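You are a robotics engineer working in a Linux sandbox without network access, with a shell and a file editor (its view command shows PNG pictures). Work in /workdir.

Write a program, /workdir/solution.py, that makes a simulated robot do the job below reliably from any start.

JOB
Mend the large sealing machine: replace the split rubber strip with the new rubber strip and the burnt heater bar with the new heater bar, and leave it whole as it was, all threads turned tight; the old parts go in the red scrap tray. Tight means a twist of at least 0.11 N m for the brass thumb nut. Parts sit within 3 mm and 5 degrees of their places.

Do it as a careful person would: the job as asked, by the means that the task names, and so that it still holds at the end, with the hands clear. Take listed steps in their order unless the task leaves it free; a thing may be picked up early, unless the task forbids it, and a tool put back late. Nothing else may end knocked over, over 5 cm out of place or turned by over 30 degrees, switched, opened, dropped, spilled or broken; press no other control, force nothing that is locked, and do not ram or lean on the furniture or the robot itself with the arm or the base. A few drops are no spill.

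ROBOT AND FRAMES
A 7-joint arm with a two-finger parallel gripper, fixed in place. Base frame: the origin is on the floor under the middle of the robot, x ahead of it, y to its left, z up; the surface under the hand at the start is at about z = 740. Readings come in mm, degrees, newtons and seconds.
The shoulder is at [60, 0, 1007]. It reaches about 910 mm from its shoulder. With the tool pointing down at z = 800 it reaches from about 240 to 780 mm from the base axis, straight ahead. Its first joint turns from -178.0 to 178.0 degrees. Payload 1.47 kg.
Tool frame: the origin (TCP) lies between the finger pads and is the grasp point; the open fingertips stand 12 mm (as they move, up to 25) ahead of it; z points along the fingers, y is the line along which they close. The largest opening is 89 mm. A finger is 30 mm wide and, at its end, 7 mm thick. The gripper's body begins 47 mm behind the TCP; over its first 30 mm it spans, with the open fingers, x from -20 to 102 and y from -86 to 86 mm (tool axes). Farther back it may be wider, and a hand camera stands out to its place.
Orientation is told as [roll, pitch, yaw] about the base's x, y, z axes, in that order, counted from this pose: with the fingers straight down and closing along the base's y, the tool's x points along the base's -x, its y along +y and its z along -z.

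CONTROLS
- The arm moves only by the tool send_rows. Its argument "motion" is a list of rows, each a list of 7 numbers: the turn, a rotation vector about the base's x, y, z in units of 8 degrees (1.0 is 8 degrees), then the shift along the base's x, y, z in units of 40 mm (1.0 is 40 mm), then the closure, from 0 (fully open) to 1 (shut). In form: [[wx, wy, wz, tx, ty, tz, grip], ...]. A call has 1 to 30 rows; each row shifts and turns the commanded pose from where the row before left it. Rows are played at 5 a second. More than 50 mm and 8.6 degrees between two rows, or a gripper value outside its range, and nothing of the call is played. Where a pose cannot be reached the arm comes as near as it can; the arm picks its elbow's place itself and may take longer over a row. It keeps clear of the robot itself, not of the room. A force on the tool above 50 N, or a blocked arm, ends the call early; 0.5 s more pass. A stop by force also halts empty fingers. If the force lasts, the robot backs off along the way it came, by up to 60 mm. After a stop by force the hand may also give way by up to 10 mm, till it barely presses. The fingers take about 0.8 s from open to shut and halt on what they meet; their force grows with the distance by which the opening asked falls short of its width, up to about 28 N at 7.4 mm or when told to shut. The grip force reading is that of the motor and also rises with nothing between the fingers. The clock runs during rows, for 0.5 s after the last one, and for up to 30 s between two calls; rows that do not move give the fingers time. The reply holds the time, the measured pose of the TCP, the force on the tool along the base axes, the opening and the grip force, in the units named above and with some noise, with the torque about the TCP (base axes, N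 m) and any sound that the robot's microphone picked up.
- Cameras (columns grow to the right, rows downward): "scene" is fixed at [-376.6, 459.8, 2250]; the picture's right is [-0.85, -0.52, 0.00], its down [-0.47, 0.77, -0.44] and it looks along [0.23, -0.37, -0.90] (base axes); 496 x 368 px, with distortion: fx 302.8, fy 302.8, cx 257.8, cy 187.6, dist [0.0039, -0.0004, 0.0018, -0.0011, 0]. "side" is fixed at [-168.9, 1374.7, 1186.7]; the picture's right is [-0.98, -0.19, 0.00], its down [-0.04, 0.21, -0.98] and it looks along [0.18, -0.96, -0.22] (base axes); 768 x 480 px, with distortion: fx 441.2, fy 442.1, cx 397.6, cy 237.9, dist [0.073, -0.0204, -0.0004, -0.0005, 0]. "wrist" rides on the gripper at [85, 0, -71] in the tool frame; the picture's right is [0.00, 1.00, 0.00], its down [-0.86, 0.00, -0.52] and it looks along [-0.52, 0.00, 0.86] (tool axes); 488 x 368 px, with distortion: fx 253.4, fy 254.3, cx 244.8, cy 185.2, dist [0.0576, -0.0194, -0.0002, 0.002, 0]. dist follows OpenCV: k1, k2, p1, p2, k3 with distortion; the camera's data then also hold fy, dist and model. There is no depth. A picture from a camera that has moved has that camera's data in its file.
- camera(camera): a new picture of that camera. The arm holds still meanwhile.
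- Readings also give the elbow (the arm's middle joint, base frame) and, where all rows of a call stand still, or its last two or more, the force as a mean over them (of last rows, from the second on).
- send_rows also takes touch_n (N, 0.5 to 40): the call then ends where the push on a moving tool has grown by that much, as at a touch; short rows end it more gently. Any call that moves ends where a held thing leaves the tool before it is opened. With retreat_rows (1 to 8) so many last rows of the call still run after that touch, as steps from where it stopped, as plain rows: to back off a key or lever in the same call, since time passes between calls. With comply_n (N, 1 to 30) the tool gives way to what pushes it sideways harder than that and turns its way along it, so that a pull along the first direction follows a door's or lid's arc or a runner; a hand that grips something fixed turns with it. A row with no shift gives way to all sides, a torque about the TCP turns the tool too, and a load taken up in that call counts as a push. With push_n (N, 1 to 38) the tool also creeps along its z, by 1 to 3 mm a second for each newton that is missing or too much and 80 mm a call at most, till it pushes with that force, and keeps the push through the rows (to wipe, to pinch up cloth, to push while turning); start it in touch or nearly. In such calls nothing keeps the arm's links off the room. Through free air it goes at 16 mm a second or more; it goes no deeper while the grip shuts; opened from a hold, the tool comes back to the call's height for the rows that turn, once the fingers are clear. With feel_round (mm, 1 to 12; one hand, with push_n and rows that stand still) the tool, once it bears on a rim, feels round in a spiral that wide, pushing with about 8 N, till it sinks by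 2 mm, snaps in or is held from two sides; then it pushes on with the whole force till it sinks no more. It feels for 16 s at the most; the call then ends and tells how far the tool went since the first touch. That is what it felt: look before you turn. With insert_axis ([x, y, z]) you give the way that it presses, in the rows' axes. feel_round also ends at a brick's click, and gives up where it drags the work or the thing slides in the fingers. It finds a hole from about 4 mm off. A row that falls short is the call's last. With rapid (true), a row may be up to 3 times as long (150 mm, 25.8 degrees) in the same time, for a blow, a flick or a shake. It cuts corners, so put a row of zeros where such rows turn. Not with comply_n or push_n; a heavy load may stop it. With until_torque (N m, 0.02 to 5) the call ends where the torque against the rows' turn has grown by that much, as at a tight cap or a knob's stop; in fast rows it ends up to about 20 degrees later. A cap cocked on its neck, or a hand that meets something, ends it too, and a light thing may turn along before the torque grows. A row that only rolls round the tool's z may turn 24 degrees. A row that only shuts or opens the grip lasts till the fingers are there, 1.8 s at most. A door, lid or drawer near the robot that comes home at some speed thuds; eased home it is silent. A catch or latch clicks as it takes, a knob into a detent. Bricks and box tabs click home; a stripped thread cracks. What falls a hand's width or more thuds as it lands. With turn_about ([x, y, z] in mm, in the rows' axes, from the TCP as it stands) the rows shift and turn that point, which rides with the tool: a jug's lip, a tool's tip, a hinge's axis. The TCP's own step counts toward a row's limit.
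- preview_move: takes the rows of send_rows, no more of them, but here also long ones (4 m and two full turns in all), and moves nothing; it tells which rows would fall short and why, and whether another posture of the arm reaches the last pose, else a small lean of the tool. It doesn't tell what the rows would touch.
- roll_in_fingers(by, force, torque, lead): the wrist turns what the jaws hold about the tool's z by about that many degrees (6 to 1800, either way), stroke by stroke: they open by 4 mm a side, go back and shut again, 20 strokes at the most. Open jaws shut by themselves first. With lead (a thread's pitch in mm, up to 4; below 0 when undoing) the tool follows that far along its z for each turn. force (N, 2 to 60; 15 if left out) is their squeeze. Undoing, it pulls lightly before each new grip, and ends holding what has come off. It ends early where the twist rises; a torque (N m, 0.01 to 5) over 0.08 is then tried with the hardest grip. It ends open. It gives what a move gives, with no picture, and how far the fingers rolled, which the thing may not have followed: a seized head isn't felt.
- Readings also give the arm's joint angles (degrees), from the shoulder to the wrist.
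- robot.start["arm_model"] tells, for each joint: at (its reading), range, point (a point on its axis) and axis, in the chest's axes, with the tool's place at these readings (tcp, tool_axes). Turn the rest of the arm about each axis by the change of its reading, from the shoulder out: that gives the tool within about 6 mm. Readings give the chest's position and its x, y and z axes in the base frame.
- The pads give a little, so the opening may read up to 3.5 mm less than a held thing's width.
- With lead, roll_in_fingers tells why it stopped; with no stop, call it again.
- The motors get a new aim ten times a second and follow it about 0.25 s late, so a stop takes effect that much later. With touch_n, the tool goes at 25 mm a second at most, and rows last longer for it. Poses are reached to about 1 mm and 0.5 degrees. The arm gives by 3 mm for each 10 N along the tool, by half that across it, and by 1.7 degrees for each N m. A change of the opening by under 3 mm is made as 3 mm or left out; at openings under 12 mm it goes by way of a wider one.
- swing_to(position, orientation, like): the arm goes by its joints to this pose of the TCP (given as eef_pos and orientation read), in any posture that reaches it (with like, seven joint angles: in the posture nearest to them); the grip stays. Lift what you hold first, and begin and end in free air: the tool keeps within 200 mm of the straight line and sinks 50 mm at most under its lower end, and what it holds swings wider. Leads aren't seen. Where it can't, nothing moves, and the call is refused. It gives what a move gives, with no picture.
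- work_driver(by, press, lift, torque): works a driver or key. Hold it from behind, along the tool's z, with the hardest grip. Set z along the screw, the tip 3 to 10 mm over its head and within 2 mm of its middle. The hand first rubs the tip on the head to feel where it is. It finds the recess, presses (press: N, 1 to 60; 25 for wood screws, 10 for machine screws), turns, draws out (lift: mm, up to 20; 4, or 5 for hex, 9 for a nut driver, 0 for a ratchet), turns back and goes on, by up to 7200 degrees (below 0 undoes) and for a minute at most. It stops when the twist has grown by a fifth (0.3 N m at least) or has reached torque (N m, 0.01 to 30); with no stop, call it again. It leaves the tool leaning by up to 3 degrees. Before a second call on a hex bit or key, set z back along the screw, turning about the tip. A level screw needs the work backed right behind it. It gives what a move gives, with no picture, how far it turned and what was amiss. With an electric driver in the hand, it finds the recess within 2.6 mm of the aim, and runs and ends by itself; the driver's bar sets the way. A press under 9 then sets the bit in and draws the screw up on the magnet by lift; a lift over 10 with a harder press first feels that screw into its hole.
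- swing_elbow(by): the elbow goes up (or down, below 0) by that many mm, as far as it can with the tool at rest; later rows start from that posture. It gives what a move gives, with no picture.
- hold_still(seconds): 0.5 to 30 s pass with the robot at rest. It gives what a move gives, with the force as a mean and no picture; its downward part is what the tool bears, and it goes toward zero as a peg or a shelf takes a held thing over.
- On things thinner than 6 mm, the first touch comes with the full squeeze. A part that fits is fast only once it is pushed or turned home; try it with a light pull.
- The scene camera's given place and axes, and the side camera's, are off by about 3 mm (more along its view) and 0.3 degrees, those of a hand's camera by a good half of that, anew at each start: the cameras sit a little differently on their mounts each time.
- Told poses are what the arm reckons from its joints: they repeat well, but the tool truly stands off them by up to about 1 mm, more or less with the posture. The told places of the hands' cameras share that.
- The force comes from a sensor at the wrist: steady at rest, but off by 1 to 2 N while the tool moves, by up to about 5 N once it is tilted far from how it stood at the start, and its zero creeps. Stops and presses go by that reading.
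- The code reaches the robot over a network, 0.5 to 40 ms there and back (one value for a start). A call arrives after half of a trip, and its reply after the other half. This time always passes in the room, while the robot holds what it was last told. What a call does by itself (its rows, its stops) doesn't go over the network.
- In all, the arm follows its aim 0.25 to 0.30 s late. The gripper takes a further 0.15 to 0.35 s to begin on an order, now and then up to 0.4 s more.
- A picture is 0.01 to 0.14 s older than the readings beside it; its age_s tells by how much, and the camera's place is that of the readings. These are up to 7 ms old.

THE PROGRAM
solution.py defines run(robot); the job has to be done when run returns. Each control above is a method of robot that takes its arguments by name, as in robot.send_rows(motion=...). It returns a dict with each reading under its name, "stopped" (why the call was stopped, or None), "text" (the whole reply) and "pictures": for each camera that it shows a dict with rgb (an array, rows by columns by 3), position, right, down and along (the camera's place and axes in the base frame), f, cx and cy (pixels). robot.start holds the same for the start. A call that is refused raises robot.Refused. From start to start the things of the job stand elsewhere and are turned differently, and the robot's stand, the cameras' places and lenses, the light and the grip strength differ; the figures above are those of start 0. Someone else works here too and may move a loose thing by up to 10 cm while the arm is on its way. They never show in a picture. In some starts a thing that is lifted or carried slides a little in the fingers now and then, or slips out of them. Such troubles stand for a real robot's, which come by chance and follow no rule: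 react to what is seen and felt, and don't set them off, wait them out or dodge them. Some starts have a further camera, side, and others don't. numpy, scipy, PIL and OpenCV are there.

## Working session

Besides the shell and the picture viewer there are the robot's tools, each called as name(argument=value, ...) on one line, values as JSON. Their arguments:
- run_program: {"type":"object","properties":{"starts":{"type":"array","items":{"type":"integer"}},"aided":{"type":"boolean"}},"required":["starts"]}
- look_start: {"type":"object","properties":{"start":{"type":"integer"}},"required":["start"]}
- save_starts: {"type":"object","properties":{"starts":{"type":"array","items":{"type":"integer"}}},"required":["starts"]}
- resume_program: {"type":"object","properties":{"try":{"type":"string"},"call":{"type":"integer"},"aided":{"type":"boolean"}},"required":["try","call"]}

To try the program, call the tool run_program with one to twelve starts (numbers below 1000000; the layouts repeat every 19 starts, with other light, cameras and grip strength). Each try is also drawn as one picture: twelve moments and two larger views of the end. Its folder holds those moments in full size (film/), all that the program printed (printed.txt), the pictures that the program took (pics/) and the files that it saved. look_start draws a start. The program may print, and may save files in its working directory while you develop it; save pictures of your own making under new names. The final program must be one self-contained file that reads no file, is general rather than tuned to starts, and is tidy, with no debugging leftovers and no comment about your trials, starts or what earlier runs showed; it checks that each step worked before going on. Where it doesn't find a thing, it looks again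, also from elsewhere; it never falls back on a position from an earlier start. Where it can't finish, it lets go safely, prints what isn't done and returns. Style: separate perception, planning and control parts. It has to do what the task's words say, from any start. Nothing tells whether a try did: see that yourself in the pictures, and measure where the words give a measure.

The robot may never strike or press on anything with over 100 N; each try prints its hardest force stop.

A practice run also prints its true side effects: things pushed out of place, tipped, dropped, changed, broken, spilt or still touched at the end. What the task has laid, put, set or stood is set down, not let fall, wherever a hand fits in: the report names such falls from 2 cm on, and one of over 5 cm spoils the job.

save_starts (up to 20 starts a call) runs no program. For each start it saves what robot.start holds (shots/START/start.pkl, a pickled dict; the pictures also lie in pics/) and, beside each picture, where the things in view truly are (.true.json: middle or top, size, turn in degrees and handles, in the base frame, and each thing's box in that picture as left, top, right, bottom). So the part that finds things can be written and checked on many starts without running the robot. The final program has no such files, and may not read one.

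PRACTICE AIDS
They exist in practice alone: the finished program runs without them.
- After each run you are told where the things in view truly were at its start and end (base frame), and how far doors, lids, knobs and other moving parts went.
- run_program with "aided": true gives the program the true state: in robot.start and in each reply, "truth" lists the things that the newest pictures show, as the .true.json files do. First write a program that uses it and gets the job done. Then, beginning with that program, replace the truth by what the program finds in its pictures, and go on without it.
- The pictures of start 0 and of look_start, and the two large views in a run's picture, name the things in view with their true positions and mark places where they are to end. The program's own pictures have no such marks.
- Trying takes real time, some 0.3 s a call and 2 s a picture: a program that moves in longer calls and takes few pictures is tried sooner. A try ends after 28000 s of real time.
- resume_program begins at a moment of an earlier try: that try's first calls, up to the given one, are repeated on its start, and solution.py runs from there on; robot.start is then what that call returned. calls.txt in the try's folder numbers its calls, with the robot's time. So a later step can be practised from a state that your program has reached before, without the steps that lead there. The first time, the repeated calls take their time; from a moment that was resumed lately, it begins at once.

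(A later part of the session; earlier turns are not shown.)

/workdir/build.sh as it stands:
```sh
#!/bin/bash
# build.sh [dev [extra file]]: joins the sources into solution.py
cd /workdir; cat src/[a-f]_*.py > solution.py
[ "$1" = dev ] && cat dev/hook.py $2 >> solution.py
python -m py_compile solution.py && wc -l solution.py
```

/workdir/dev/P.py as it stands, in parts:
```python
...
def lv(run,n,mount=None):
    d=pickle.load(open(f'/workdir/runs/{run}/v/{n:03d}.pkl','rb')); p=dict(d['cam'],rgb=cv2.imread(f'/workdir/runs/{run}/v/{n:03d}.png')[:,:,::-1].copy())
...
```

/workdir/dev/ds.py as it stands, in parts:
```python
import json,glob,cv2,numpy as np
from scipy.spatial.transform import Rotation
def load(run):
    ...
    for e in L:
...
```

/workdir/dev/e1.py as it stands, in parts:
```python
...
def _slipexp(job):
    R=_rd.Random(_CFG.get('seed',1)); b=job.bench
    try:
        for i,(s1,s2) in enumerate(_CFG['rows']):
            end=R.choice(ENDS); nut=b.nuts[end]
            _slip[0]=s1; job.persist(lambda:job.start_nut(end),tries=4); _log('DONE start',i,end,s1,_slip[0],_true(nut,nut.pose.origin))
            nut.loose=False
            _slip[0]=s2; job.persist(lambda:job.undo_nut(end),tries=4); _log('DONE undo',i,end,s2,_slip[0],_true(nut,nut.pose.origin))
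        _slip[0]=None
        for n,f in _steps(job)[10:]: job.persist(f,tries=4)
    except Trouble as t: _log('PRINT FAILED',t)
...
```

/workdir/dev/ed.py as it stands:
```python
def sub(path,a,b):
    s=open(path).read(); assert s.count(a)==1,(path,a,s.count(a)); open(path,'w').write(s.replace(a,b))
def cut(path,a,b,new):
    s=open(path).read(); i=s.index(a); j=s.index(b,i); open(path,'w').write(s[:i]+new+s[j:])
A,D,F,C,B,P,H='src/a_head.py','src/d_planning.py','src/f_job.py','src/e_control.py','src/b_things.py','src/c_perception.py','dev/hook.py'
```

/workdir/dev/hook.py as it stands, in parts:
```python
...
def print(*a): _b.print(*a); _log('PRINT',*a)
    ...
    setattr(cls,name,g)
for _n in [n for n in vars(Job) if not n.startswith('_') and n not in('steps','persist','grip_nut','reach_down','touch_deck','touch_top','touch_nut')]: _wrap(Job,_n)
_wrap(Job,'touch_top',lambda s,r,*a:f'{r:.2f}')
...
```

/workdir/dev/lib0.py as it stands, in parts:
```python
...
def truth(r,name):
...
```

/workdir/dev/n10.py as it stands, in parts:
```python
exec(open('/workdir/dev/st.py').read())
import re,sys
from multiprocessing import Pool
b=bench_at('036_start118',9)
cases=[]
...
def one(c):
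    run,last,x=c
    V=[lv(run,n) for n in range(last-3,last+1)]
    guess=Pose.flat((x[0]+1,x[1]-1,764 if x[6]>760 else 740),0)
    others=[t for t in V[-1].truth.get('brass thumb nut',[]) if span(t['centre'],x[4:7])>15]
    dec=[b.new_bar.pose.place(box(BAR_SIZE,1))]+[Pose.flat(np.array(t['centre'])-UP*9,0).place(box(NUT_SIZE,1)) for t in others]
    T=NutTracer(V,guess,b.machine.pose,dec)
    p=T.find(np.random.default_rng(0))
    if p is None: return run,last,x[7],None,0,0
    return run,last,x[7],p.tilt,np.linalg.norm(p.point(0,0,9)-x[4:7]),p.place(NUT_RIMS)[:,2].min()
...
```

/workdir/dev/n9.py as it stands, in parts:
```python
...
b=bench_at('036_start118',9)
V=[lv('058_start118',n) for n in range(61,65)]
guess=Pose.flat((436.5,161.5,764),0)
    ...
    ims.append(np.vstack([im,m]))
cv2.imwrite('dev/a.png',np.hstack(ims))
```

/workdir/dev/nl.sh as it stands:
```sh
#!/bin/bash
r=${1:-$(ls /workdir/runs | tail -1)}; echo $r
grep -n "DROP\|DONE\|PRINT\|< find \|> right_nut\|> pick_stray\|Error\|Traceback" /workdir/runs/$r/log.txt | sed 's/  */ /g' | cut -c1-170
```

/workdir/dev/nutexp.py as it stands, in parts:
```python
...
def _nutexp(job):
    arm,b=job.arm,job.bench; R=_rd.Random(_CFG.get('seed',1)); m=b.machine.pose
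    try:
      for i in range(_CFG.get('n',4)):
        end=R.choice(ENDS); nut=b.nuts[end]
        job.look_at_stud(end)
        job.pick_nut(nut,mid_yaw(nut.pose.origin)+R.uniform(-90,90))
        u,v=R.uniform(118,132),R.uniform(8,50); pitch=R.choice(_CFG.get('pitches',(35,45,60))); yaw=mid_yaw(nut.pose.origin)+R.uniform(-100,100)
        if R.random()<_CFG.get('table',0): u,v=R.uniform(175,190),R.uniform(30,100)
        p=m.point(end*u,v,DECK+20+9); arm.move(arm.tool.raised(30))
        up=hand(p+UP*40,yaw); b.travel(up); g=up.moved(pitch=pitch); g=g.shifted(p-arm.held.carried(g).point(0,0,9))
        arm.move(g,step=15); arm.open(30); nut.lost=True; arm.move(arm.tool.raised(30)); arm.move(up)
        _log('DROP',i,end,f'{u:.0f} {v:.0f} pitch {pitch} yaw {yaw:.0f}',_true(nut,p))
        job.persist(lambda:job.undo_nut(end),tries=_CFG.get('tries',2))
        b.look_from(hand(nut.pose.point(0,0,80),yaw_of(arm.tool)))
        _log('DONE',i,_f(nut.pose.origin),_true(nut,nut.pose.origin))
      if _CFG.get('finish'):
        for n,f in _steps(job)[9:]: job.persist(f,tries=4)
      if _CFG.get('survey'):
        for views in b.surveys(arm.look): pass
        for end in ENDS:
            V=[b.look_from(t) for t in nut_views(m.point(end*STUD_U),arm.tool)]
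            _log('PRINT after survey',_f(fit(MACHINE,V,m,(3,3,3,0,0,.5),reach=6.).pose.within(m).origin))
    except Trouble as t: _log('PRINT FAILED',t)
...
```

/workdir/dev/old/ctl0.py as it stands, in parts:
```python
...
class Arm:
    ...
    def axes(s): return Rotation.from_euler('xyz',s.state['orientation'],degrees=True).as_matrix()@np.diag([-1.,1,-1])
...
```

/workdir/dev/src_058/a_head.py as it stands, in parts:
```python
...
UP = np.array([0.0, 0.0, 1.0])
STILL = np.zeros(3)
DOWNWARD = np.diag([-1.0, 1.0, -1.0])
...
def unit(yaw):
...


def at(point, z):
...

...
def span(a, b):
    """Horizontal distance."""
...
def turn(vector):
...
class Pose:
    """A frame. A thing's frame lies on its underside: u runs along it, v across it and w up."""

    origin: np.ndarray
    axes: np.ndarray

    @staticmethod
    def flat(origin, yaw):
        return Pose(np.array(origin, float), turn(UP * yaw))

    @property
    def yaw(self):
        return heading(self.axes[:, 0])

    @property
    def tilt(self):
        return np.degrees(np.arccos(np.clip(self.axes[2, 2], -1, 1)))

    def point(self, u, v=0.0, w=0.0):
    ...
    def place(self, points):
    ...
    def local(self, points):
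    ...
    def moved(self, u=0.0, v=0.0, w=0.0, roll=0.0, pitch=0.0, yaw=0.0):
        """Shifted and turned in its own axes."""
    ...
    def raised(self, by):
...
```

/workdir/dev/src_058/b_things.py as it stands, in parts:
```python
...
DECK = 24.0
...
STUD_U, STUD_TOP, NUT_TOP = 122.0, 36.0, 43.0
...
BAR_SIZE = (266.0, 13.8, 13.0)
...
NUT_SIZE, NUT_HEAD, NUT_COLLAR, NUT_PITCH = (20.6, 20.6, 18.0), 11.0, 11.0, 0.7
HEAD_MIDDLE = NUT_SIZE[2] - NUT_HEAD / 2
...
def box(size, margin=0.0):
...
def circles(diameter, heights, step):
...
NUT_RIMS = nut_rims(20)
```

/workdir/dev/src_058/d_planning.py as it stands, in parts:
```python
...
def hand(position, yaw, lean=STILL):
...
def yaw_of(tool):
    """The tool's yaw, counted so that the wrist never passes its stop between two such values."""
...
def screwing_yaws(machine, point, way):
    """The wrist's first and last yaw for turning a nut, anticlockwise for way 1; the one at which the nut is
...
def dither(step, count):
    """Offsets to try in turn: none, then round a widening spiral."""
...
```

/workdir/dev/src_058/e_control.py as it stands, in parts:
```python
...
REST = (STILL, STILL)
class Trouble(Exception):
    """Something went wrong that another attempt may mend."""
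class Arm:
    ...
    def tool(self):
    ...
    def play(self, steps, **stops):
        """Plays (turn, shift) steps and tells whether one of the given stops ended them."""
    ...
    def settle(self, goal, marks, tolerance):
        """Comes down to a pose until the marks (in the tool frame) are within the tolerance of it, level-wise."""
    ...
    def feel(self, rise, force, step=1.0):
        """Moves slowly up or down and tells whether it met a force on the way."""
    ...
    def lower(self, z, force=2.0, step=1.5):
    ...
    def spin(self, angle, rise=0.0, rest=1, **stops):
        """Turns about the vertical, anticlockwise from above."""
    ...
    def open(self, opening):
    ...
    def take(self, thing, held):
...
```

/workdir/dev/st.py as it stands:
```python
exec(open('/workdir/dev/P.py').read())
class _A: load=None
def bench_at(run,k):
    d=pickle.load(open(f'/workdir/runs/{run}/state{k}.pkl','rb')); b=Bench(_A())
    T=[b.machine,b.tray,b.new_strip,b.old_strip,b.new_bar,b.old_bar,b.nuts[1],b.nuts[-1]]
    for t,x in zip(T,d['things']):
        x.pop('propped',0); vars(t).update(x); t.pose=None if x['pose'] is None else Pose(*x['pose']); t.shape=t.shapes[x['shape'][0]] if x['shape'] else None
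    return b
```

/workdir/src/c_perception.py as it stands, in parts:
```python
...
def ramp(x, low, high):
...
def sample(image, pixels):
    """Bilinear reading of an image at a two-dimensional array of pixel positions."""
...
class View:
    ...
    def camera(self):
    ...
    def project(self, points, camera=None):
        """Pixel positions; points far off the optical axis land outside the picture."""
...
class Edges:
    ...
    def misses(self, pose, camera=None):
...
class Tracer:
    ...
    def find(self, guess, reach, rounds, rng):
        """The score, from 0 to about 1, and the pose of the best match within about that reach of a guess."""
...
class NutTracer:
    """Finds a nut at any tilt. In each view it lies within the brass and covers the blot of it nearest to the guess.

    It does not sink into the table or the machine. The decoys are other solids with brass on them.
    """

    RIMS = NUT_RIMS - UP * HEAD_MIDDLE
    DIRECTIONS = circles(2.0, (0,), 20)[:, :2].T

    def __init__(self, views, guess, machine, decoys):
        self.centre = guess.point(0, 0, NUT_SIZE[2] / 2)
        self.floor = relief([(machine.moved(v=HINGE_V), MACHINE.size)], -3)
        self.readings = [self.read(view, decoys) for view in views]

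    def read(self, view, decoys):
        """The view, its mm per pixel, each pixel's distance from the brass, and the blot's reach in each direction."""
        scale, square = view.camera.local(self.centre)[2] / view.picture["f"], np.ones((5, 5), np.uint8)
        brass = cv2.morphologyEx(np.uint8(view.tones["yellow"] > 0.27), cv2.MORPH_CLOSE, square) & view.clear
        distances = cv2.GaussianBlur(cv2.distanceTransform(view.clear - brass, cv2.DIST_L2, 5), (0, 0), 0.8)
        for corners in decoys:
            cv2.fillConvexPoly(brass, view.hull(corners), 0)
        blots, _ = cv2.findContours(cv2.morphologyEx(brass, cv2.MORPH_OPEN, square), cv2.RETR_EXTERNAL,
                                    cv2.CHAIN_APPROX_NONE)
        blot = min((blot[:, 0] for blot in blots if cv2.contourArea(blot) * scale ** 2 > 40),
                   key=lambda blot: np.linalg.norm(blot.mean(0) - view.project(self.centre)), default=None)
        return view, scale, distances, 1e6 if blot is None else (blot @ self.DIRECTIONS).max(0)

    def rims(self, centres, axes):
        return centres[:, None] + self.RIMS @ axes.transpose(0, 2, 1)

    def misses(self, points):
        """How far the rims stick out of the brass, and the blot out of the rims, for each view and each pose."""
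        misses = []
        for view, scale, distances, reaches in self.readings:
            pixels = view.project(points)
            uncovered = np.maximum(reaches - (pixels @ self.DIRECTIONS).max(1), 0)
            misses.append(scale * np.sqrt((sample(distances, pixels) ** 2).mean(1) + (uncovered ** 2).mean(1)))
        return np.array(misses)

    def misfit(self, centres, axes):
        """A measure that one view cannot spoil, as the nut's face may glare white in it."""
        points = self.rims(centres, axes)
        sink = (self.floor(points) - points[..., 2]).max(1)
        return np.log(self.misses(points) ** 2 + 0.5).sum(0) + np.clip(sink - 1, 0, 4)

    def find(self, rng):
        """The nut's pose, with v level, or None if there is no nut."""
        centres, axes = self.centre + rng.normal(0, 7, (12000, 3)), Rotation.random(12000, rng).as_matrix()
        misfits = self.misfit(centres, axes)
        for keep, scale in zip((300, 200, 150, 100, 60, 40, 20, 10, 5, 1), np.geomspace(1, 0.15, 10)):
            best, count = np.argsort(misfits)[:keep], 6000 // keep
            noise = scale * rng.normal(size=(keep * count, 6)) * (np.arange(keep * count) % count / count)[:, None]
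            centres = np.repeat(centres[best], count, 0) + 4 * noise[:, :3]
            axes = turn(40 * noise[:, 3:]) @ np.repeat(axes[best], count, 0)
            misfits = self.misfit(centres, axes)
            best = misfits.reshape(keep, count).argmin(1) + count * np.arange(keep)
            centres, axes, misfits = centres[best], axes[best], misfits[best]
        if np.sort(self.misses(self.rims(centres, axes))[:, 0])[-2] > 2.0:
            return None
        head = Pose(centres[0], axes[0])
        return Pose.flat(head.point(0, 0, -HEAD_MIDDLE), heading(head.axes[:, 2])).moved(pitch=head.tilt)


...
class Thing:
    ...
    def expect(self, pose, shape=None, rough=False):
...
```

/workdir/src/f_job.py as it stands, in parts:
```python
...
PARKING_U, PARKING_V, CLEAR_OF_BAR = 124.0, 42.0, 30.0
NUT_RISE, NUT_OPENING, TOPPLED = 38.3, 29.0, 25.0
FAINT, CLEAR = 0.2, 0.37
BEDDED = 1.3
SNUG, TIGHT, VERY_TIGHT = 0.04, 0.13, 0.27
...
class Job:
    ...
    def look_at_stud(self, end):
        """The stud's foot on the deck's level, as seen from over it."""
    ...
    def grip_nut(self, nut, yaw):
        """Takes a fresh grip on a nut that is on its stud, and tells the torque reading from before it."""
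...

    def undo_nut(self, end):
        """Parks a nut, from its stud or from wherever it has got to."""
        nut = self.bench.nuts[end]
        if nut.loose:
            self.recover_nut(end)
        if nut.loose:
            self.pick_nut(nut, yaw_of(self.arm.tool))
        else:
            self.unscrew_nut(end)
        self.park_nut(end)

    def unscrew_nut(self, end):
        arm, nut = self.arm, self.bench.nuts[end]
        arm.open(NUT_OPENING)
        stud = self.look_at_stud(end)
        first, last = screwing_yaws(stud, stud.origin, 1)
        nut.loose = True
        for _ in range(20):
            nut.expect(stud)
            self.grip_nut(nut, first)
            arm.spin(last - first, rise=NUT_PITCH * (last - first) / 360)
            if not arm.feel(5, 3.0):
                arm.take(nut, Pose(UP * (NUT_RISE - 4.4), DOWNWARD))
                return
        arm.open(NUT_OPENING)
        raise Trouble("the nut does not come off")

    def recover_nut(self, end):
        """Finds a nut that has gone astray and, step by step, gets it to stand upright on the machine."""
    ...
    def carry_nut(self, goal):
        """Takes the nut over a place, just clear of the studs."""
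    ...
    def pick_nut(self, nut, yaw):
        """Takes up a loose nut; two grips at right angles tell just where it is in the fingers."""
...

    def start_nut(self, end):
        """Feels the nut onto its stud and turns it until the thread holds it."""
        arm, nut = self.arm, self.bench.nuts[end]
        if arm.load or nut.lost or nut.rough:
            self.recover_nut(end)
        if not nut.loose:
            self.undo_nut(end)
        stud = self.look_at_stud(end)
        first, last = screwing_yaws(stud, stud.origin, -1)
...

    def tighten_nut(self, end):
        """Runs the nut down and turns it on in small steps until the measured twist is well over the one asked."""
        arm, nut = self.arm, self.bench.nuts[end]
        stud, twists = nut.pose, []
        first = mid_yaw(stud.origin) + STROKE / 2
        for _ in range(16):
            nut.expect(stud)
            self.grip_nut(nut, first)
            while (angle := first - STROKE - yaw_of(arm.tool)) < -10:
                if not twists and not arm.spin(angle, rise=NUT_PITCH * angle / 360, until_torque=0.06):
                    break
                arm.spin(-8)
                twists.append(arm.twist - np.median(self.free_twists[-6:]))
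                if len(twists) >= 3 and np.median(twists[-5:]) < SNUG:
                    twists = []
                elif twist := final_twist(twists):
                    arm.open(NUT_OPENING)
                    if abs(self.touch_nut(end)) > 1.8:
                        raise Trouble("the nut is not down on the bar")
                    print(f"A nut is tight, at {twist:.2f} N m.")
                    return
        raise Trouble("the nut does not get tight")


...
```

```bash
cd /workdir; grep -n -A3 "view 112$\|view 143$\|view 128$" runs/053_start118/log.txt | sed 's/  */ /g' | cut -c1-170; cat > dev/n11.py <<'EOF'
exec(open('/workdir/dev/st.py').read())
import re
b=bench_at('036_start118',9)
rows=[]
for run,last in (('053_start118',112),('053_start118',143),('058_start118',64)):
    V=[lv(run,n) for n in range(last-3,last+1)]
    c=V[-1].tool.origin+25*unit(yaw_of(V[-1].tool))
    t=min(V[-1].truth['brass thumb nut'],key=lambda t:span(t['centre'],c)); print(t['centre'],t['tilt'])
    guess=Pose.flat(at(t['centre'],764),0)
    T=NutTracer(V,guess,b.machine.pose,[b.new_bar.pose.place(box(BAR_SIZE,1))])
    p=T.find(np.random.default_rng(0)); h=p.point(0,0,HEAD_MIDDLE); print('found',h,p.tilt,T.misfit(h[None],p.axes[None]),T.misses(T.rims(h[None],p.axes[None]))[:,0])
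    c=np.array([[t['centre'][0]+x,t['centre'][1]+y,z] for x in np.arange(-2,2.1,.25) for y in np.arange(-2,2.1,.25) for z in np.arange(767,779,.5)])
    for nm,ax in (('down',turn([180,0,0])),('up',np.eye(3))):
        m=T.misfit(c,np.repeat(ax[None],len(c),0)); i=m.argmin(); print(nm,c[i],m[i],T.misses(T.rims(c[i:i+1],ax[None]))[:,0])
        if (nm=='down')==(t['tilt']>90): best=Pose(c[i],ax).moved(w=-HEAD_MIDDLE)
    ims=[]
    for v in V:
        x,y=v.project(T.centre).round().astype(int); S=3
        im=cv2.resize(v.picture['rgb'][y-30:y+30,x-30:x+30,::-1],None,fx=S,fy=S,interpolation=cv2.INTER_CUBIC).copy()
        m=cv2.resize(np.uint8(np.clip(v.tones['yellow'],0,.8)*150+100*(v.tones['yellow']>0.27))[y-30:y+30,x-30:x+30],None,fx=S,fy=S,interpolation=0); m=np.dstack([m]*3)
        for q,col in ((p,(0,0,255)),(best,(0,255,0))):
            for a in (v.project(q.place(NUT_RIMS))-(x-30,y-30)+.5)*S: cv2.circle(m,tuple(a.round().astype(int)),1,col,-1)
        ims+= [im,m]
    rows.append(np.hstack(ims))
cv2.imwrite('dev/a.png',np.vstack(rows))
EOF
python3 dev/n11.py
```

```text
909: view 112
910- > find
911- < find 0.50 0.62 0.65 2.99 mid 557.7 154.7 770.6 tilt 2 head -204 TRUE 558 154 773 y-85 t0 764 783
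912- > pick_nut thumb nut -297.5
--
1043: view 128
1044- > find
1045- < find 0.74 0.74 0.83 0.91 mid 553.9 164.7 774.5 tilt 142 head 50 TRUE 555 164 777 y-103 t142 762 793
1046- > pick_stray_nut thumb nut
--
1157: view 143
1158- > find
1159- < find 0.50 0.56 0.64 2.90 mid 558.9 156.0 770.6 tilt 2 head -256 TRUE 560 155 773 y60 t0 764 783
1160- > pick_nut thumb nut -297.6
[558.0, 154.0, 773.0] 0
found [558.01 154.42 772.67] 154.24029081497835 [2.81] [0.42 0.9  3.84 0.85]
down [557.5  154.75 772.5 ] 3.5250992269519315 [0.71 0.84 4.53 0.92]
up [557.5  154.75 775.  ] 2.8245249484486656 [0.6  0.74 3.18 0.64]
[560.0, 155.0, 773.0] 0
found [559.25 155.71 772.6 ] 156.5318688150303 [2.62] [0.42 0.89 3.54 0.83]
down [558.75 156.   772.5 ] 3.373873736906861 [0.71 0.84 4.36 0.86]
up [558.75 156.   775.  ] 2.7889647776467195 [0.63 0.71 3.1  0.65]
[436.0, 161.0, 773.0] 180
found [436.48 161.69 770.69] 168.02954903820677 [2.48] [1.06 1.02 1.61 1.02]
down [436.5  162.25 770.5 ] 2.5853484068638193 [1.02 1.17 1.58 1.02]
up [436.25 161.75 774.5 ] 4.567661589704995 [1.39 1.44 1.79 0.89]
```

View /workdir/dev/a.png

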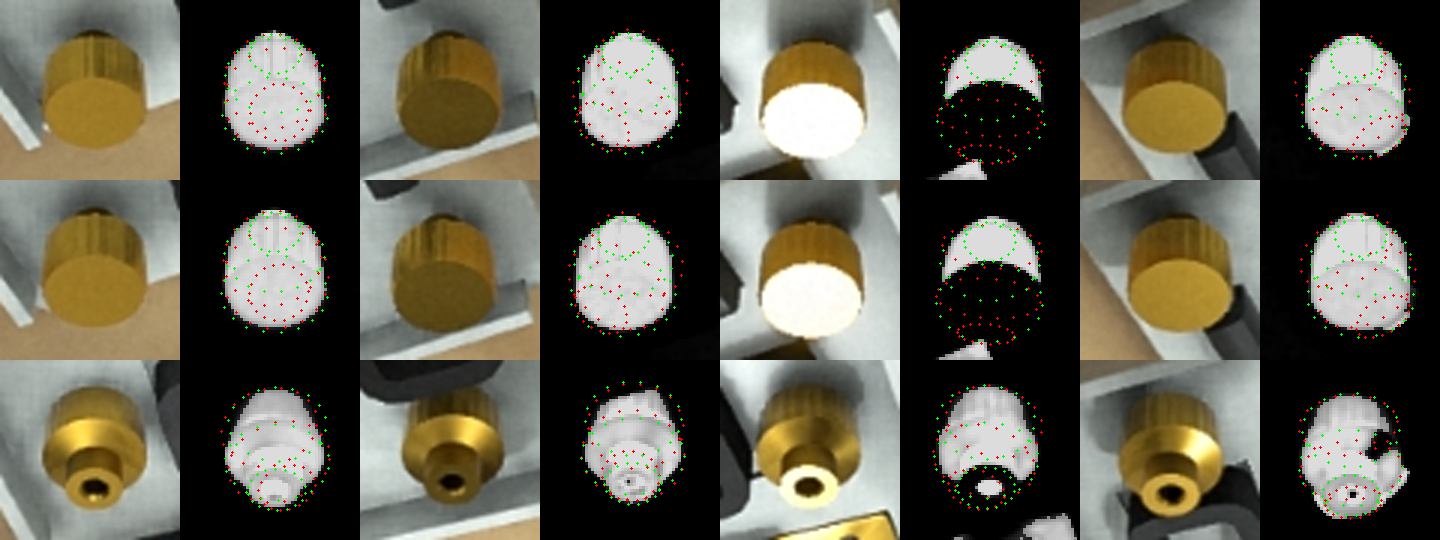

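```bash
cd /workdir; python3 - <<'EOF'
exec(open('dev/P.py').read())
for run,n in (('053_start118',111),('058_start118',63)):
    v=lv(run,n); r=v.picture['rgb']; print((r.min(2)>235).sum(),(r[...,:2].min(2)>248).sum(), np.percentile(r.min(2),[50,90,99]))
import glob
# how often is the deck saturated in ordinary tries
for d in sorted(glob.glob('runs/04[56]_start*'))[:20]:
    f=sorted(glob.glob(d+'/pics/*wrist.png')) or sorted(glob.glob(d+'/v/*.png'))
    if f:
        s=[(cv2.imread(x)[...,1:].min(2)>248).mean() for x in f[-14:]]; print(d,np.round(np.sort(s)[[-7,-2,-1]],3))
EOF
```

```text
1353 826 [115. 140. 231.]
3126 927 [114. 197. 240.]
runs/045_start152 [0.   0.01 0.03]
runs/045_start153 [0. 0. 0.]
runs/045_start154 [0. 0. 0.]
runs/045_start155 [0. 0. 0.]
runs/045_start156 [0.   0.   0.03]
runs/045_start157 [0. 0. 0.]
runs/045_start158 [0. 0. 0.]
runs/046_start159 [0. 0. 0.]
runs/046_start160 [0. 0. 0.]
runs/046_start161 [0. 0. 0.]
runs/046_start162 [0. 0. 0.]
runs/046_start163 [0. 0. 0.]
runs/046_start164 [0. 0. 0.]
runs/046_start165 [0. 0. 0.]
runs/046_start166 [0. 0. 0.]
runs/046_start167 [0. 0. 0.]
runs/046_start168 [0. 0. 0.]
runs/046_start169 [0. 0. 0.]
runs/046_start170 [0. 0. 0.]
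```

```bash
cd /workdir; python3 - <<'EOF'
exec(open('dev/ed.py').read())
sub(P,'''        """The view, its mm per pixel, each pixel's distance from the brass, and the blot's reach in each direction."""
        scale, square = view.camera.local(self.centre)[2] / view.picture["f"], np.ones((5, 5), np.uint8)
        brass = cv2.morphologyEx(np.uint8(view.tones["yellow"] > 0.27), cv2.MORPH_CLOSE, square) & view.clear
        distances = cv2.GaussianBlur(cv2.distanceTransform(view.clear - brass, cv2.DIST_L2, 5), (0, 0), 0.8)
''','''        """The view, its mm per pixel, each pixel's distance from brass or glare, and the blot's reach all round."""
        scale, square = view.camera.local(self.centre)[2] / view.picture["f"], np.ones((5, 5), np.uint8)
        yellow, glare = view.tones["yellow"] > 0.27, view.rgb[..., :2].min(2) > 245
        brass, shining = (cv2.morphologyEx(np.uint8(mask), cv2.MORPH_CLOSE, square) & view.clear
                          for mask in (yellow, yellow | glare))
        distances = cv2.GaussianBlur(cv2.distanceTransform(view.clear - shining, cv2.DIST_L2, 5), (0, 0), 0.8)
''')
sub(P,'''"""A measure that one view cannot spoil, as the nut's face may glare white in it."""''','''"""A measure that one poor view cannot spoil."""''')
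EOF
python3 dev/n11.py; time OMP_NUM_THREADS=1 python3 dev/n10.py | head -12
```

```text
[558.0, 154.0, 773.0] 0
found [557.69 154.43 772.67] 168.17183878396088 [0.12] [0.57 0.75 0.66 0.93]
down [557.5  154.75 772.5 ] 0.35325277623527324 [0.71 0.84 0.62 0.92]
up [557.5 154.5 775. ] 0.20419653483181321 [0.63 0.76 0.48 0.63]
[560.0, 155.0, 773.0] 0
found [558.92 155.74 772.6 ] 169.4469161962738 [0.08] [0.55 0.79 0.69 0.86]
down [558.75 156.   772.5 ] 0.2389575409865271 [0.71 0.84 0.59 0.86]
up [558.75 155.75 775.  ] 0.42984865018196083 [0.67 0.73 0.64 0.62]
[436.0, 161.0, 773.0] 180
found [436.37 162.21 770.96] 178.25130004782662 [1.57] [1.02 1.19 0.9  0.86]
down [436.25 162.25 771.  ] 1.5637677674109463 [1.05 1.18 0.89 0.86]
up [436.25 161.75 774.  ] 3.956652056357532 [1.25 1.34 1.17 0.79]
96 median 1.9594132463135159 p90 5.8273243071921925 pos [1.25 2.08 3.52]
053_start118 96 [  0.   167.48   3.48 765.13]
053_start118 112 [  0.   168.96   3.35 765.29]
053_start118 128 [142.   155.92   1.98 763.11]
053_start118 143 [  0.   169.42   3.52 765.21]
058_start118 77 [180.   166.11   1.94 763.16]
[743.5 743.6 743.9 762.  762.4 763.  763.  763.  763.  763.1 763.1 763.1 763.1 763.2 763.5 763.5 763.5 763.6 763.6 763.7 763.7 763.8 763.9 764.  764.  764.1 764.1 764.1 764.1 764.1 764.1 764.2 764.2
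 764.3 764.3 764.3 764.4 764.4 764.4 764.4 764.4 764.4 764.4 764.4 764.5 764.5 764.5 764.5 764.5 764.5 764.5 764.7 764.7 764.7 764.9 764.9 764.9 764.9 764.9 764.9 764.9 764.9 764.9 764.9 764.9 764.9
 764.9 765.  765.  765.  765.  765.  765.  765.  765.  765.1 765.1 765.1 765.1 765.1 765.1 765.1 765.2 765.2 765.2 765.2 765.2 765.3 765.3 765.3 765.5 767.4 767.9 768.1 768.5 769.3]
real	2m27.027s
user	3m53.001s
sys	0m47.804s
```

```bash
cd /workdir; python3 - <<'EOF'
exec(open('dev/ed.py').read())
sub(P,'''    It does not sink into the table or the machine. The decoys are other solids with brass on them.
''','''    It does not sink into the table or the machine, and its flat face shows an even tone. The decoys are other
    solids with brass on them.
''')
sub(P,'''    RIMS = NUT_RIMS - UP * HEAD_MIDDLE
''','''    RIMS = NUT_RIMS - UP * HEAD_MIDDLE
    FACE = np.vstack([circles(diameter, (NUT_HEAD / 2,), 60) for diameter in (4.0, 12.0)])
''')
cut(P,'''    def rims(self, centres, axes):''','''    def misses(self, points):''','''    @staticmethod
    def placed(points, centres, axes):
        return centres[:, None] + points @ axes.transpose(0, 2, 1)

''')
cut(P,'''    def misfit(self, centres, axes):''','''    def find(self, rng):
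        """The nut's pose''','''    def unevenness(self, centres, axes):
        """Below zero where the views show the face in an even tone, above zero where they show something else."""
        face, total = self.placed(self.FACE, centres, axes), 0.0
        for view, *_ in self.readings:
            shown = ramp(((view.camera.origin - centres) * axes[..., 2]).sum(1), 35, 60)
            total += shown * (2 * ramp(sample(view.tones["light"], view.project(face)).std(1), 0.03, 0.2) - 1)
        return total

    def misfit(self, centres, axes):
        """A measure that one poor view cannot spoil."""
        rims = self.placed(self.RIMS, centres, axes)
        sink = np.clip((self.floor(rims) - rims[..., 2]).max(1) - 1.5, 0, 4)
        return np.log(self.misses(rims) ** 2 + 0.5).sum(0) + sink + 0.5 * self.unevenness(centres, axes)

''')
sub(P,"self.misses(self.rims(centres, axes))","self.misses(self.placed(self.RIMS, centres, axes))")
s=open('dev/n11.py').read().replace("T.rims(","T.placed(T.RIMS,").replace("print(nm,c[i],m[i],","print(nm,c[i],m[i],T.unevenness(c[i:i+1],ax[None]),")
open('dev/n11.py','w').write(s)
EOF
python3 dev/n11.py; time OMP_NUM_THREADS=1 python3 dev/n10.py | head -12
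```

```text
[558.0, 154.0, 773.0] 0
found [557.51 154.57 775.06] 0.04076578573714743 [-2.21] [0.62 0.75 0.51 0.64]
down [557.5  154.75 772.5 ] 0.35325277623527324 [0.] [0.71 0.84 0.62 0.92]
up [557.5  154.75 775.  ] -2.2153958392509256 [-3.89] [0.6  0.74 0.54 0.64]
[560.0, 155.0, 773.0] 0
found [558.77 155.82 774.93] 0.003401518533412215 [-2.15] [0.63 0.69 0.61 0.62]
down [558.75 156.   772.5 ] 0.2389575409865271 [0.] [0.71 0.84 0.59 0.86]
up [558.75 155.75 775.  ] -2.016770473038483 [-3.89] [0.67 0.73 0.64 0.62]
[436.0, 161.0, 773.0] 180
found [436.35 162.17 771.01] 178.4536758281324 [1.58] [1.02 1.19 0.9  0.86]
down [436.25 162.25 771.  ] 1.5637677674109463 [0.] [1.05 1.18 0.89 0.86]
up [436.25 161.75 774.  ] 5.456652056357532 [4.] [1.25 1.34 1.17 0.79]
96 median 2.0179889523762116 p90 5.622600366777958 pos [1.28 2.09 2.43]
058_start118 77 [180.   165.53   1.37 762.64]
[743.5 743.6 743.9 762.  762.4 762.4 762.5 762.6 762.6 762.6 762.6 762.6 762.6 762.7 762.8 762.8 762.8 763.1 763.5 763.5 763.6 763.6 763.6 763.6 763.6 763.7 763.7 763.8 763.9 763.9 764.  764.1 764.1
 764.1 764.1 764.1 764.2 764.2 764.3 764.3 764.4 764.4 764.4 764.4 764.4 764.5 764.5 764.5 764.5 764.5 764.5 764.5 764.5 764.5 764.6 764.7 764.7 764.7 764.7 764.7 764.7 764.9 764.9 764.9 764.9 764.9
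 764.9 764.9 764.9 764.9 765.  765.  765.  765.  765.  765.  765.  765.  765.1 765.1 765.1 765.1 765.1 765.1 765.1 765.1 765.2 765.2 765.3 765.5 765.6 767.4 767.9 767.9 768.5 769.3]
real	2m50.129s
user	4m32.309s
sys	0m54.436s
```

```bash
cd /workdir; python3 - <<'EOF'
exec(open('dev/ed.py').read())
sub(F,'''NUT_RISE, NUT_OPENING, TOPPLED = 38.3, 29.0, 25.0
''','''NUT_RISE, NUT_OPENING, TOPPLED = 38.3, 29.0, 25.0
AT_THREAD_START = Pose(UP * (NUT_RISE - 4.4), DOWNWARD)
''')
sub(F,'''    def unscrew_nut(self, end):
        arm, nut''','''    def unscrew_nut(self, end):
        """Turns the nut till it lifts off. One that jams, having fallen onto its stud, is first turned back."""
        arm, nut''')
sub(F,'''            arm.spin(last - first, rise=NUT_PITCH * (last - first) / 360)
            if not arm.feel(5, 3.0):
                arm.take(nut, Pose(UP * (NUT_RISE - 4.4), DOWNWARD))
                return
''','''            self.screw(last - first)
            jammed = self.free_twists[-1] - arm.twist > 0.06
            if not arm.feel(5, 3.0):
                arm.take(nut, AT_THREAD_START)
                return
            if jammed:
                self.grip_nut(nut, last)
                self.screw(first - last, until_torque=0.06)
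''')
sub(F,'''    def undo_nut(self, end):''','''    def screw(self, angle, **stops):
        return self.arm.spin(angle, rise=NUT_PITCH * angle / 360, **stops)

    def undo_nut(self, end):''')
cut(F,'''    def start_nut(self, end):''','''    def tighten_nut(self, end):''','''    def feel_onto_stud(self, stud, yaw):
        arm, top = self.arm, stud.origin + UP * (STUD_TOP - DECK)
        for offset in dither(0.5, 10):
            goal = hand(top + offset - hand(STILL, yaw).place(arm.held.origin), yaw)
            self.carry_nut(goal)
            arm.settle(goal.raised(2), arm.held.origin[None], 0.3)
            arm.lower(goal.origin[2] - 10, force=1.5, step=0.6)
            if arm.z < goal.origin[2] - 4:
                return
        raise Trouble("the nut did not go over its stud")

    def start_nut(self, end):
        """Puts the nut on its stud, unless it has fallen onto it, and turns it until the thread holds it."""
        arm, nut = self.arm, self.bench.nuts[end]
        if arm.load or nut.lost or nut.rough:
            self.recover_nut(end)
        stud = self.look_at_stud(end)
        first, last = screwing_yaws(stud, stud.origin, -1)
        if nut.loose:
            self.pick_nut(nut, first)
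            self.feel_onto_stud(stud, first)
        else:
            nut.expect(stud)
            self.grip_nut(nut, first)
            arm.take(nut, AT_THREAD_START)
        for _ in range(3):
            arm.play([(STILL, -1.2 * UP), REST])
            self.screw(last - first)
            if arm.feel(4, 2.5, step=0.7):
                arm.open(NUT_OPENING)
                nut.expect(stud)
                return
            arm.spin(first - last)
            arm.lower(stud.origin[2] + 2 + arm.held.origin[2], force=1.5, step=0.6)
        raise Trouble("the nut did not take on its thread")

''')
sub(F,"not arm.spin(angle, rise=NUT_PITCH * angle / 360, until_torque=0.06)","not self.screw(angle, until_torque=0.06)")
sub(H,"'touch_top','touch_nut')]","'touch_top','touch_nut','screw')]")
EOF
cp dev/slipexp.py dev/e1.py; echo "_CFG.update(resume=('036_start118',9),seed=2,cap=2600,rows=[(14,0),(15,3),(13,4),(12,5),(11,6),(16,2)])" >> dev/e1.py; ./build.sh dev dev/e1.py; python3 -c "import solution"; grep -n "height_errors\|deck_error" dev/hook.py; python3 -c "
import pickle;d=pickle.load(open('runs/036_start118/state9.pkl','rb'));print(d['job'],d['call'])"
```

```text
2214 solution.py
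{'deck_error': np.float64(2.1965415851160515), 'free_twists': [0.0, 0.0, 0.0, 0.01, 0.0, 0.0, 0.01, 0.0, 0.01, 0.0, 0.01, 0.0, 0.01, 0.0, 0.01, 0.0, 0.02]} 312
```

```bash
cd /workdir; sed -i "s/    R=_rd.Random(_CFG.get('seed',1)); b=job.bench/    R=_rd.Random(_CFG.get('seed',1)); b=job.bench; job.height_errors[:]=getattr(job,'deck_error',0)/" dev/slipexp.py; sed -i "s/_steps(job)\[9:\]/_steps(job)[10:]/; s/m=b.machine.pose$/m=b.machine.pose; job.height_errors[:]=getattr(job,'deck_error',0)/" dev/nutexp.py; cp dev/slipexp.py dev/e1.py; echo "_CFG.update(resume=('036_start118',9),seed=2,cap=2600,rows=[(14,0),(15,3),(13,4),(12,5),(11,6),(16,2)])" >> dev/e1.py; ./build.sh dev dev/e1.py
```

```text
2214 solution.py
```

resume_program(try="036_start118", call=312, aided=true)

```text
start 118: the program ran to its end; ended at 2143 s after 781 calls; force stops 0; side effects: vs nut1 on the floor; picture: runs/059_start118/film.png
truly, at the start (base frame, mm): large vacuum sealer middle [433.0, 287.0, 758.0], turned -93.0 degrees; new heater bar middle [650.0, 238.0, 746.0], turned -84.0 degrees; brass thumb nut middle [410.0, 410.0, 773.0], turned -93.0 degrees; brass thumb nut middle [399.0, 166.0, 773.0], turned -93.0 degrees; foam ring middle [447.0, 286.0, 768.0], turned -93.0 degrees; foam ring middle [523.0, 283.0, 768.0], turned -93.0 degrees; new rubber strip middle [696.0, 205.0, 747.0], turned -88.0 degrees; split rubber strip middle [564.0, 281.0, 767.0], turned -93.0 degrees; burnt heater bar middle [405.0, 288.0, 767.0], turned -93.0 degrees; scrap top [536.0, -91.0, 744.0], turned -80.0 degrees; large sealer lid middle [536.0, 282.0, 752.0], turned to 180.0 degrees (shut 0.0, open 180.0); red scrap tray middle [536.0, -91.0, 751.0], turned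 -80.0 degrees; leaflet middle [827.0, 91.0, 873.0], turned -91.0 degrees; white card box lid flap middle [513.0, 469.0, 741.0], turned to 0.0 degrees (shut 90.0, open 0.0)
truly, at the end (base frame, mm): large vacuum sealer middle [432.0, 287.0, 758.0], turned -93.0 degrees; new heater bar middle [404.0, 289.0, 767.0], turned -93.0 degrees; brass thumb nut middle [452.0, 410.0, 773.0], turned 155.0 degrees; brass thumb nut middle [758.0, 114.0, 9.0], turned 107.0 degrees; foam ring middle [446.0, 286.0, 768.0], turned -93.0 degrees; foam ring middle [522.0, 283.0, 768.0], turned -93.0 degrees; new rubber strip middle [564.0, 280.0, 767.0], turned -93.0 degrees; split rubber strip middle [529.0, -65.0, 751.0], turned -170.0 degrees; burnt heater bar middle [535.0, -93.0, 750.0], turned -170.0 degrees; scrap top [536.0, -90.0, 744.0], turned -80.0 degrees
truly, parts that move: large sealer lid turns from 0 (shut) to 180 (open) degrees: 180 at the start, 180 to 180 on the way, 180 at the end; white card box lid flap turns from 90 (shut) to 0 (open) degrees: 0 at the start, 0 to 0 on the way, 0 at the end; white card box right lid wing turns from 90 (shut) to 0 (open) degrees: 0 at the start, 0 to 0 on the way, 0 at the end; white card box lid turns from 90 (shut) to 0 (open) degrees: 0 at the start, 0 to 0 on the way, 0 at the end; white card box left lid wing turns from 90 (shut) to 0 (open) degrees: 0 at the start, 0 to 0 on the way, 0 at the end; white card box right back ear turns from 90 (shut) to 0 (open) degrees: 0 at the start, 0 to 0 on the way, 0 at the end; speaker volume knob turns from 0 (shut) to 270 (open) degrees: 0 at the start, 0 to 0 on the way, 0 at the end; white card box back wall turns from 90 (shut) to 0 (open) degrees: -0 at the start, -0 to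 -0 on the way, -0 at the end
Trouble: the thumb nut slipped from the fingers.
Trouble: the thumb nut was not found.
Trouble: the thumb nut was not found.
Trouble: the thumb nut was not found.
```

```bash
cd /workdir; dev/nl.sh | cut -c1-150; n=$(grep -n DROP runs/059_start118/log.txt | head -1 | cut -d: -f1); sed -n "$((n-8)),$((n+14))p" runs/059_start118/log.txt | sed 's/  */ /g' | cut -c1-190; grep -n -A3 DROP runs/058_start118/log.txt | head -8 | cut -c1-200
```

```text
059_start118
38:DROP at 399.1 166.5 818.1 TRUE 397 170 785 y73 t10 773 797
41:PRINT Trouble: the thumb nut slipped from the fingers.
64: < find 0.00 none TRUE 452 410 773 y155 t0 764 783
80: < find 0.00 none TRUE 758 114 9 y107 t180 0 19
96: < find 0.00 none TRUE 758 114 9 y107 t180 0 19
117: < find 0.00 none TRUE 452 410 773 y155 t0 764 783
133: < find 0.00 none TRUE 758 114 9 y107 t180 0 19
152: < find 0.00 none TRUE 452 410 773 y155 t0 764 783
172: < find 0.00 none TRUE 452 410 773 y155 t0 764 783
188: < find 0.00 none TRUE 452 410 773 y155 t0 764 783
222: < find 0.00 none TRUE 452 410 773 y155 t0 764 783
238: < find 0.00 none TRUE 452 410 773 y155 t0 764 783
258: < find 0.00 none TRUE 758 114 9 y107 t180 0 19
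303: < find 0.00 none TRUE 452 410 773 y155 t0 764 783
319: < find 0.00 none TRUE 452 410 773 y155 t0 764 783
338: < find 0.00 none TRUE 452 410 773 y155 t0 764 783
339:PRINT Trouble: the thumb nut was not found.
363: < find 0.00 none TRUE 452 410 773 y155 t0 764 783
379: < find 0.00 none TRUE 758 114 9 y107 t180 0 19
398: < find 0.00 none TRUE 452 410 773 y155 t0 764 783
419: < find 0.00 none TRUE 452 410 773 y155 t0 764 783
435: < find 0.00 none TRUE 758 114 9 y107 t180 0 19
456: < find 0.00 none TRUE 452 410 773 y155 t0 764 783
472: < find 0.00 none TRUE 452 410 773 y155 t0 764 783
506: < find 0.00 none TRUE 452 410 773 y155 t0 764 783
522: < find 0.00 none TRUE 452 410 773 y155 t0 764 783
542: < find 0.00 none TRUE 758 114 9 y107 t180 0 19
587: < find 0.00 none TRUE 452 410 773 y155 t0 764 783
603: < find 0.00 none TRUE 452 410 773 y155 t0 764 783
622: < find 0.00 none TRUE 452 410 773 y155 t0 764 783
623:PRINT Trouble: the thumb nut was not found.
647: < find 0.00 none TRUE 452 410 773 y155 t0 764 783
663: < find 0.00 none TRUE 758 114 9 y107 t180 0 19
683: < find 0.00 none TRUE 452 410 773 y155 t0 764 783
699: < find 0.00 none TRUE 758 114 9 y107 t180 0 19
720: < find 0.00 none TRUE 452 410 773 y155 t0 764 783
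736: < find 0.00 none TRUE 452 410 773 y155 t0 764 783
770: < find 0.00 none TRUE 452 410 773 y155 t0 764 783
786: < find 0.00 none TRUE 452 410 773 y155 t0 764 783
806: < find 0.00 none TRUE 758 114 9 y107 t180 0 19
851: < find 0.00 none TRUE 452 410 773 y155 t0 764 783
867: < find 0.00 none TRUE 452 410 773 y155 t0 764 783
886: < find 0.00 none TRUE 452 410 773 y155 t0 764 783
887:PRINT Trouble: the thumb nut was not found.
888:PRINT FAILED the thumb nut was not found
 . #328 2r d[0.0 0.0 0.0] t593 p 440.5 162.4 799.8 o 0.0 0.0 -92.6 F 0.2 0.0 0.2 T 0.02 0.03 0.01 w 27.2 q3 14 q7 -62 
 . #329 17r d[0.3 -0.1 0.5] t597 p 441.4 162.3 801.3 o 0.0 -0.3 -2.7 F 0.3 0.0 0.1 T 0.02 0.05 0.02 w 27.2 q3 20 q7 -151 
 . #330 2r d[0.0 0.0 0.0] t599 p 441.4 162.3 801.4 o 0.0 -0.3 -2.7 F 0.2 0.0 0.3 T 0.00 0.02 0.01 w 20.9 q3 20 q7 -151 
 > feel_onto_stud -2.7935605153983545
 > carry_nut
 . #331 10r d[0.0 0.0 16.3] touch t601 p 441.4 162.5 817.4 o 0.0 -0.3 -2.7 F 0.2 0.0 -0.3 T 0.01 0.02 0.00 w 20.9 q3 21 q7 -152 TRUE 440 162 790 y78 t1 780 799
 . #332 6r d[-41.8 4.3 0.3] t603 p 399.1 166.6 818.1 o -0.2 0.0 -2.6 F 0.2 -0.2 -0.3 T 0.03 0.03 0.01 w 20.9 q3 23 q7 -152 TRUE 398 166 790 y78 t1 781 800
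 . #333 2r d[0.0 0.0 0.0] t604 p 399.1 166.5 818.1 o -0.2 0.1 -2.6 F 0.1 -0.1 0.2 T 0.04 0.01 0.01 w 30.1 q3 22 q7 -152 TRUE 397 170 785 y73 t10 773 797
DROP at 399.1 166.5 818.1 TRUE 397 170 785 y73 t10 773 797
 . #334 2r d[0.0 0.0 16.0] t605 p 399.5 166.6 834.9 o -0.2 0.0 -2.6 F 0.3 -0.1 0.0 T 0.02 0.03 0.00 w 30.1 q3 22 q7 -153 TRUE 347 185 750 y-131 t81 735 766
 . #335 2r d[0.0 0.0 0.0] t607 p 399.7 166.5 833.8 o -0.2 0.0 -2.6 F 0.2 0.0 0.0 T 0.01 0.03 0.00 w 0.0 q3 22 q7 -153 {'heard': 'thud, thud'} TRUE 452 410 773 y155 t0 764 783
PRINT Trouble: the thumb nut slipped from the fingers.
> start_nut 1
 > recover_nut 1
 . #336 2r d[0.0 0.0 0.0] t608 p 399.7 166.5 833.8 o -0.2 0.0 -2.6 F 0.2 0.0 0.1 T 0.01 0.03 0.01 w 28.8 q3 22 q7 -153 
 > find thumb nut
 . #337 20r d[-14.7 -62.6 126.2] t613 p 384.7 103.6 960.6 o 0.3 0.3 -63.9 F 0.2 -0.1 0.2 T 0.02 0.03 0.01 w 28.8 q3 15 q7 -105 
 . #338 2r d[0.0 0.0 0.0] t614 p 384.7 103.6 960.5 o 0.3 0.3 -63.9 F 0.1 0.0 0.0 T 0.01 0.02 0.01 w 28.8 q3 15 q7 -105 
 view 4
 . #340 2r d[0.0 0.0 0.0] t615 p 384.7 103.6 960.6 o 0.3 0.3 -63.9 F 0.2 0.0 0.1 T 0.01 0.04 0.01 w 28.8 q3 15 q7 -105 
 . #341 2r d[0.0 0.0 0.0] t616 p 384.7 103.6 960.6 o 0.3 0.3 -63.9 F 0.2 0.0 0.1 T 0.00 0.03 0.00 w 59.9 q3 15 q7 -105 
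 . #342 24r d[-11.7 80.3 -143.6] t622 p 373.2 183.9 816.8 o -0.2 -0.3 -17.6 F 0.1 0.1 0.1 T 0.00 0.01 0.01 w 59.9 q3 36 q7 -135 
 . #343 2r d[0.0 0.0 0.0] t623 p 373.2 184.0 816.7 o -0.2 -0.3 -17.6 F 0.1 -0.1 0.1 T 0.01 0.01 0.01 w 59.9 q3 36 q7 -135 
37:DROP at 399.2 167.3 817.2 TRUE 398 171 785 y74 t12 772 797
38-  . #334 2r d[0.0 0.0 16.0] t606 p 399.4 167.6 833.7 o 0.1 -0.2 -2.9 F 0.0 -0.1 -0.1 T 0.03 0.00 0.01 w 30.1 q3 23 q7 -153   TRUE 396 174 779 y54 t54 762 797
39-  . #335 2r d[0.0 0.0 0.0] t607 p 399.4 167.6 833.7 o 0.1 -0.2 -2.9 F 0.1 -0.2 0.1 T 0.04 0.02 0.00 w 0.0 q3 23 q7 -153   TRUE 396 174 779 y54 t54 762 797
40-PRINT Trouble: the thumb nut slipped from the fingers.
--
325:DROP at 398.2 167.1 809.4 TRUE 398 166 778 y58 t0 768 787
326-   . #553 2r d[0.0 0.0 16.0] t974 p 398.3 167.2 825.5 o -0.2 -0.3 -2.9 F 0.3 0.1 0.3 T 0.00 0.05 0.01 w 30.1 q3 6 q7 -151   TRUE 398 166 778 y58 t0 768 787
327-   . #554 2r d[0.0 0.0 0.0] t975 p 398.4 167.3 825.5 o -0.2 -0.3 -2.9 F 0.3 0.3 0.3 T -0.04 0.06 0.01 w 0.0 q3 6 q7 -151   TRUE 398 166 778 y58 t0 768 787
```

```bash
cd /workdir; cp dev/slipexp.py dev/e1.py; echo "_CFG.update(resume=('036_start118',9),seed=3,cap=2600,rows=[(16,0),(17,1),(18,2),(12,5),(11,6),(19,0)])" >> dev/e1.py; ./build.sh dev dev/e1.py
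```

```text
2214 solution.py
```

resume_program(try="036_start118", call=312, aided=true)

```text
start 118: the program ran to its end; ended at 3108 s after 1350 calls; force stops 0; side effects: none; picture: runs/060_start118/film.png
truly, at the start (base frame, mm): large vacuum sealer middle [433.0, 287.0, 758.0], turned -93.0 degrees; new heater bar middle [650.0, 238.0, 746.0], turned -84.0 degrees; brass thumb nut middle [410.0, 410.0, 773.0], turned -93.0 degrees; brass thumb nut middle [399.0, 166.0, 773.0], turned -93.0 degrees; foam ring middle [447.0, 286.0, 768.0], turned -93.0 degrees; foam ring middle [523.0, 283.0, 768.0], turned -93.0 degrees; new rubber strip middle [696.0, 205.0, 747.0], turned -88.0 degrees; split rubber strip middle [564.0, 281.0, 767.0], turned -93.0 degrees; burnt heater bar middle [405.0, 288.0, 767.0], turned -93.0 degrees; scrap top [536.0, -91.0, 744.0], turned -80.0 degrees; large sealer lid middle [536.0, 282.0, 752.0], turned to 180.0 degrees (shut 0.0, open 180.0); red scrap tray middle [536.0, -91.0, 751.0], turned -80.0 degrees; leaflet middle [827.0, 91.0, 873.0], turned -91.0 degrees; white card box lid flap middle [513.0, 469.0, 741.0], turned to 0.0 degrees (shut 90.0, open 0.0)
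truly, at the end (base frame, mm): large vacuum sealer middle [429.0, 287.0, 758.0], turned -93.0 degrees; new heater bar middle [401.0, 288.0, 767.0], turned -93.0 degrees; brass thumb nut middle [407.0, 410.0, 773.0], turned -173.0 degrees; brass thumb nut middle [395.0, 166.0, 773.0], turned -179.0 degrees; foam ring middle [443.0, 286.0, 768.0], turned -93.0 degrees; foam ring middle [519.0, 282.0, 768.0], turned -93.0 degrees; new rubber strip middle [561.0, 280.0, 767.0], turned -93.0 degrees; split rubber strip middle [529.0, -65.0, 751.0], turned -170.0 degrees; burnt heater bar middle [535.0, -93.0, 750.0], turned -170.0 degrees; scrap top [536.0, -90.0, 744.0], turned -80.0 degrees; red scrap tray middle [536.0, -90.0, 751.0], turned -80.0 degrees; leaflet middle [827.0, 91.0, 873.0], turned -91.0 degrees
truly, parts that move: large sealer lid turns from 0 (shut) to 180 (open) degrees: 180 at the start, 180 to 180 on the way, 180 at the end; white card box lid flap turns from 90 (shut) to 0 (open) degrees: 0 at the start, 0 to 0 on the way, 0 at the end; white card box right lid wing turns from 90 (shut) to 0 (open) degrees: 0 at the start, 0 to 0 on the way, 0 at the end; white card box lid turns from 90 (shut) to 0 (open) degrees: 0 at the start, 0 to 0 on the way, 0 at the end; white card box left lid wing turns from 90 (shut) to 0 (open) degrees: 0 at the start, 0 to 0 on the way, 0 at the end; white card box right back ear turns from 90 (shut) to 0 (open) degrees: 0 at the start, 0 to 0 on the way, 0 at the end; white card box back wall turns from 90 (shut) to 0 (open) degrees: -0 at the start, -0 to -0 on the way, -0 at the end
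Trouble: the thumb nut slipped from the fingers.
Trouble: the thumb nut slipped from the fingers.
Trouble: the thumb nut slipped from the fingers.
Trouble: the thumb nut slipped from the fingers.
Trouble: the thumb nut slipped from the fingers.
Trouble: the thumb nut slipped from the fingers.
Trouble: the thumb nut slipped from the fingers.
Trouble: the thumb nut slipped from the fingers.
Trouble: the thumb nut slipped from the fingers.
Trouble: the thumb nut slipped from the fingers.
Trouble: the thumb nut slipped from the fingers.
Trouble: the thumb nut slipped from the fingers.
A nut is tight, at 0.18 N m.
Trouble: the machine was not where it had been.
A nut is tight, at 0.17 N m.
```

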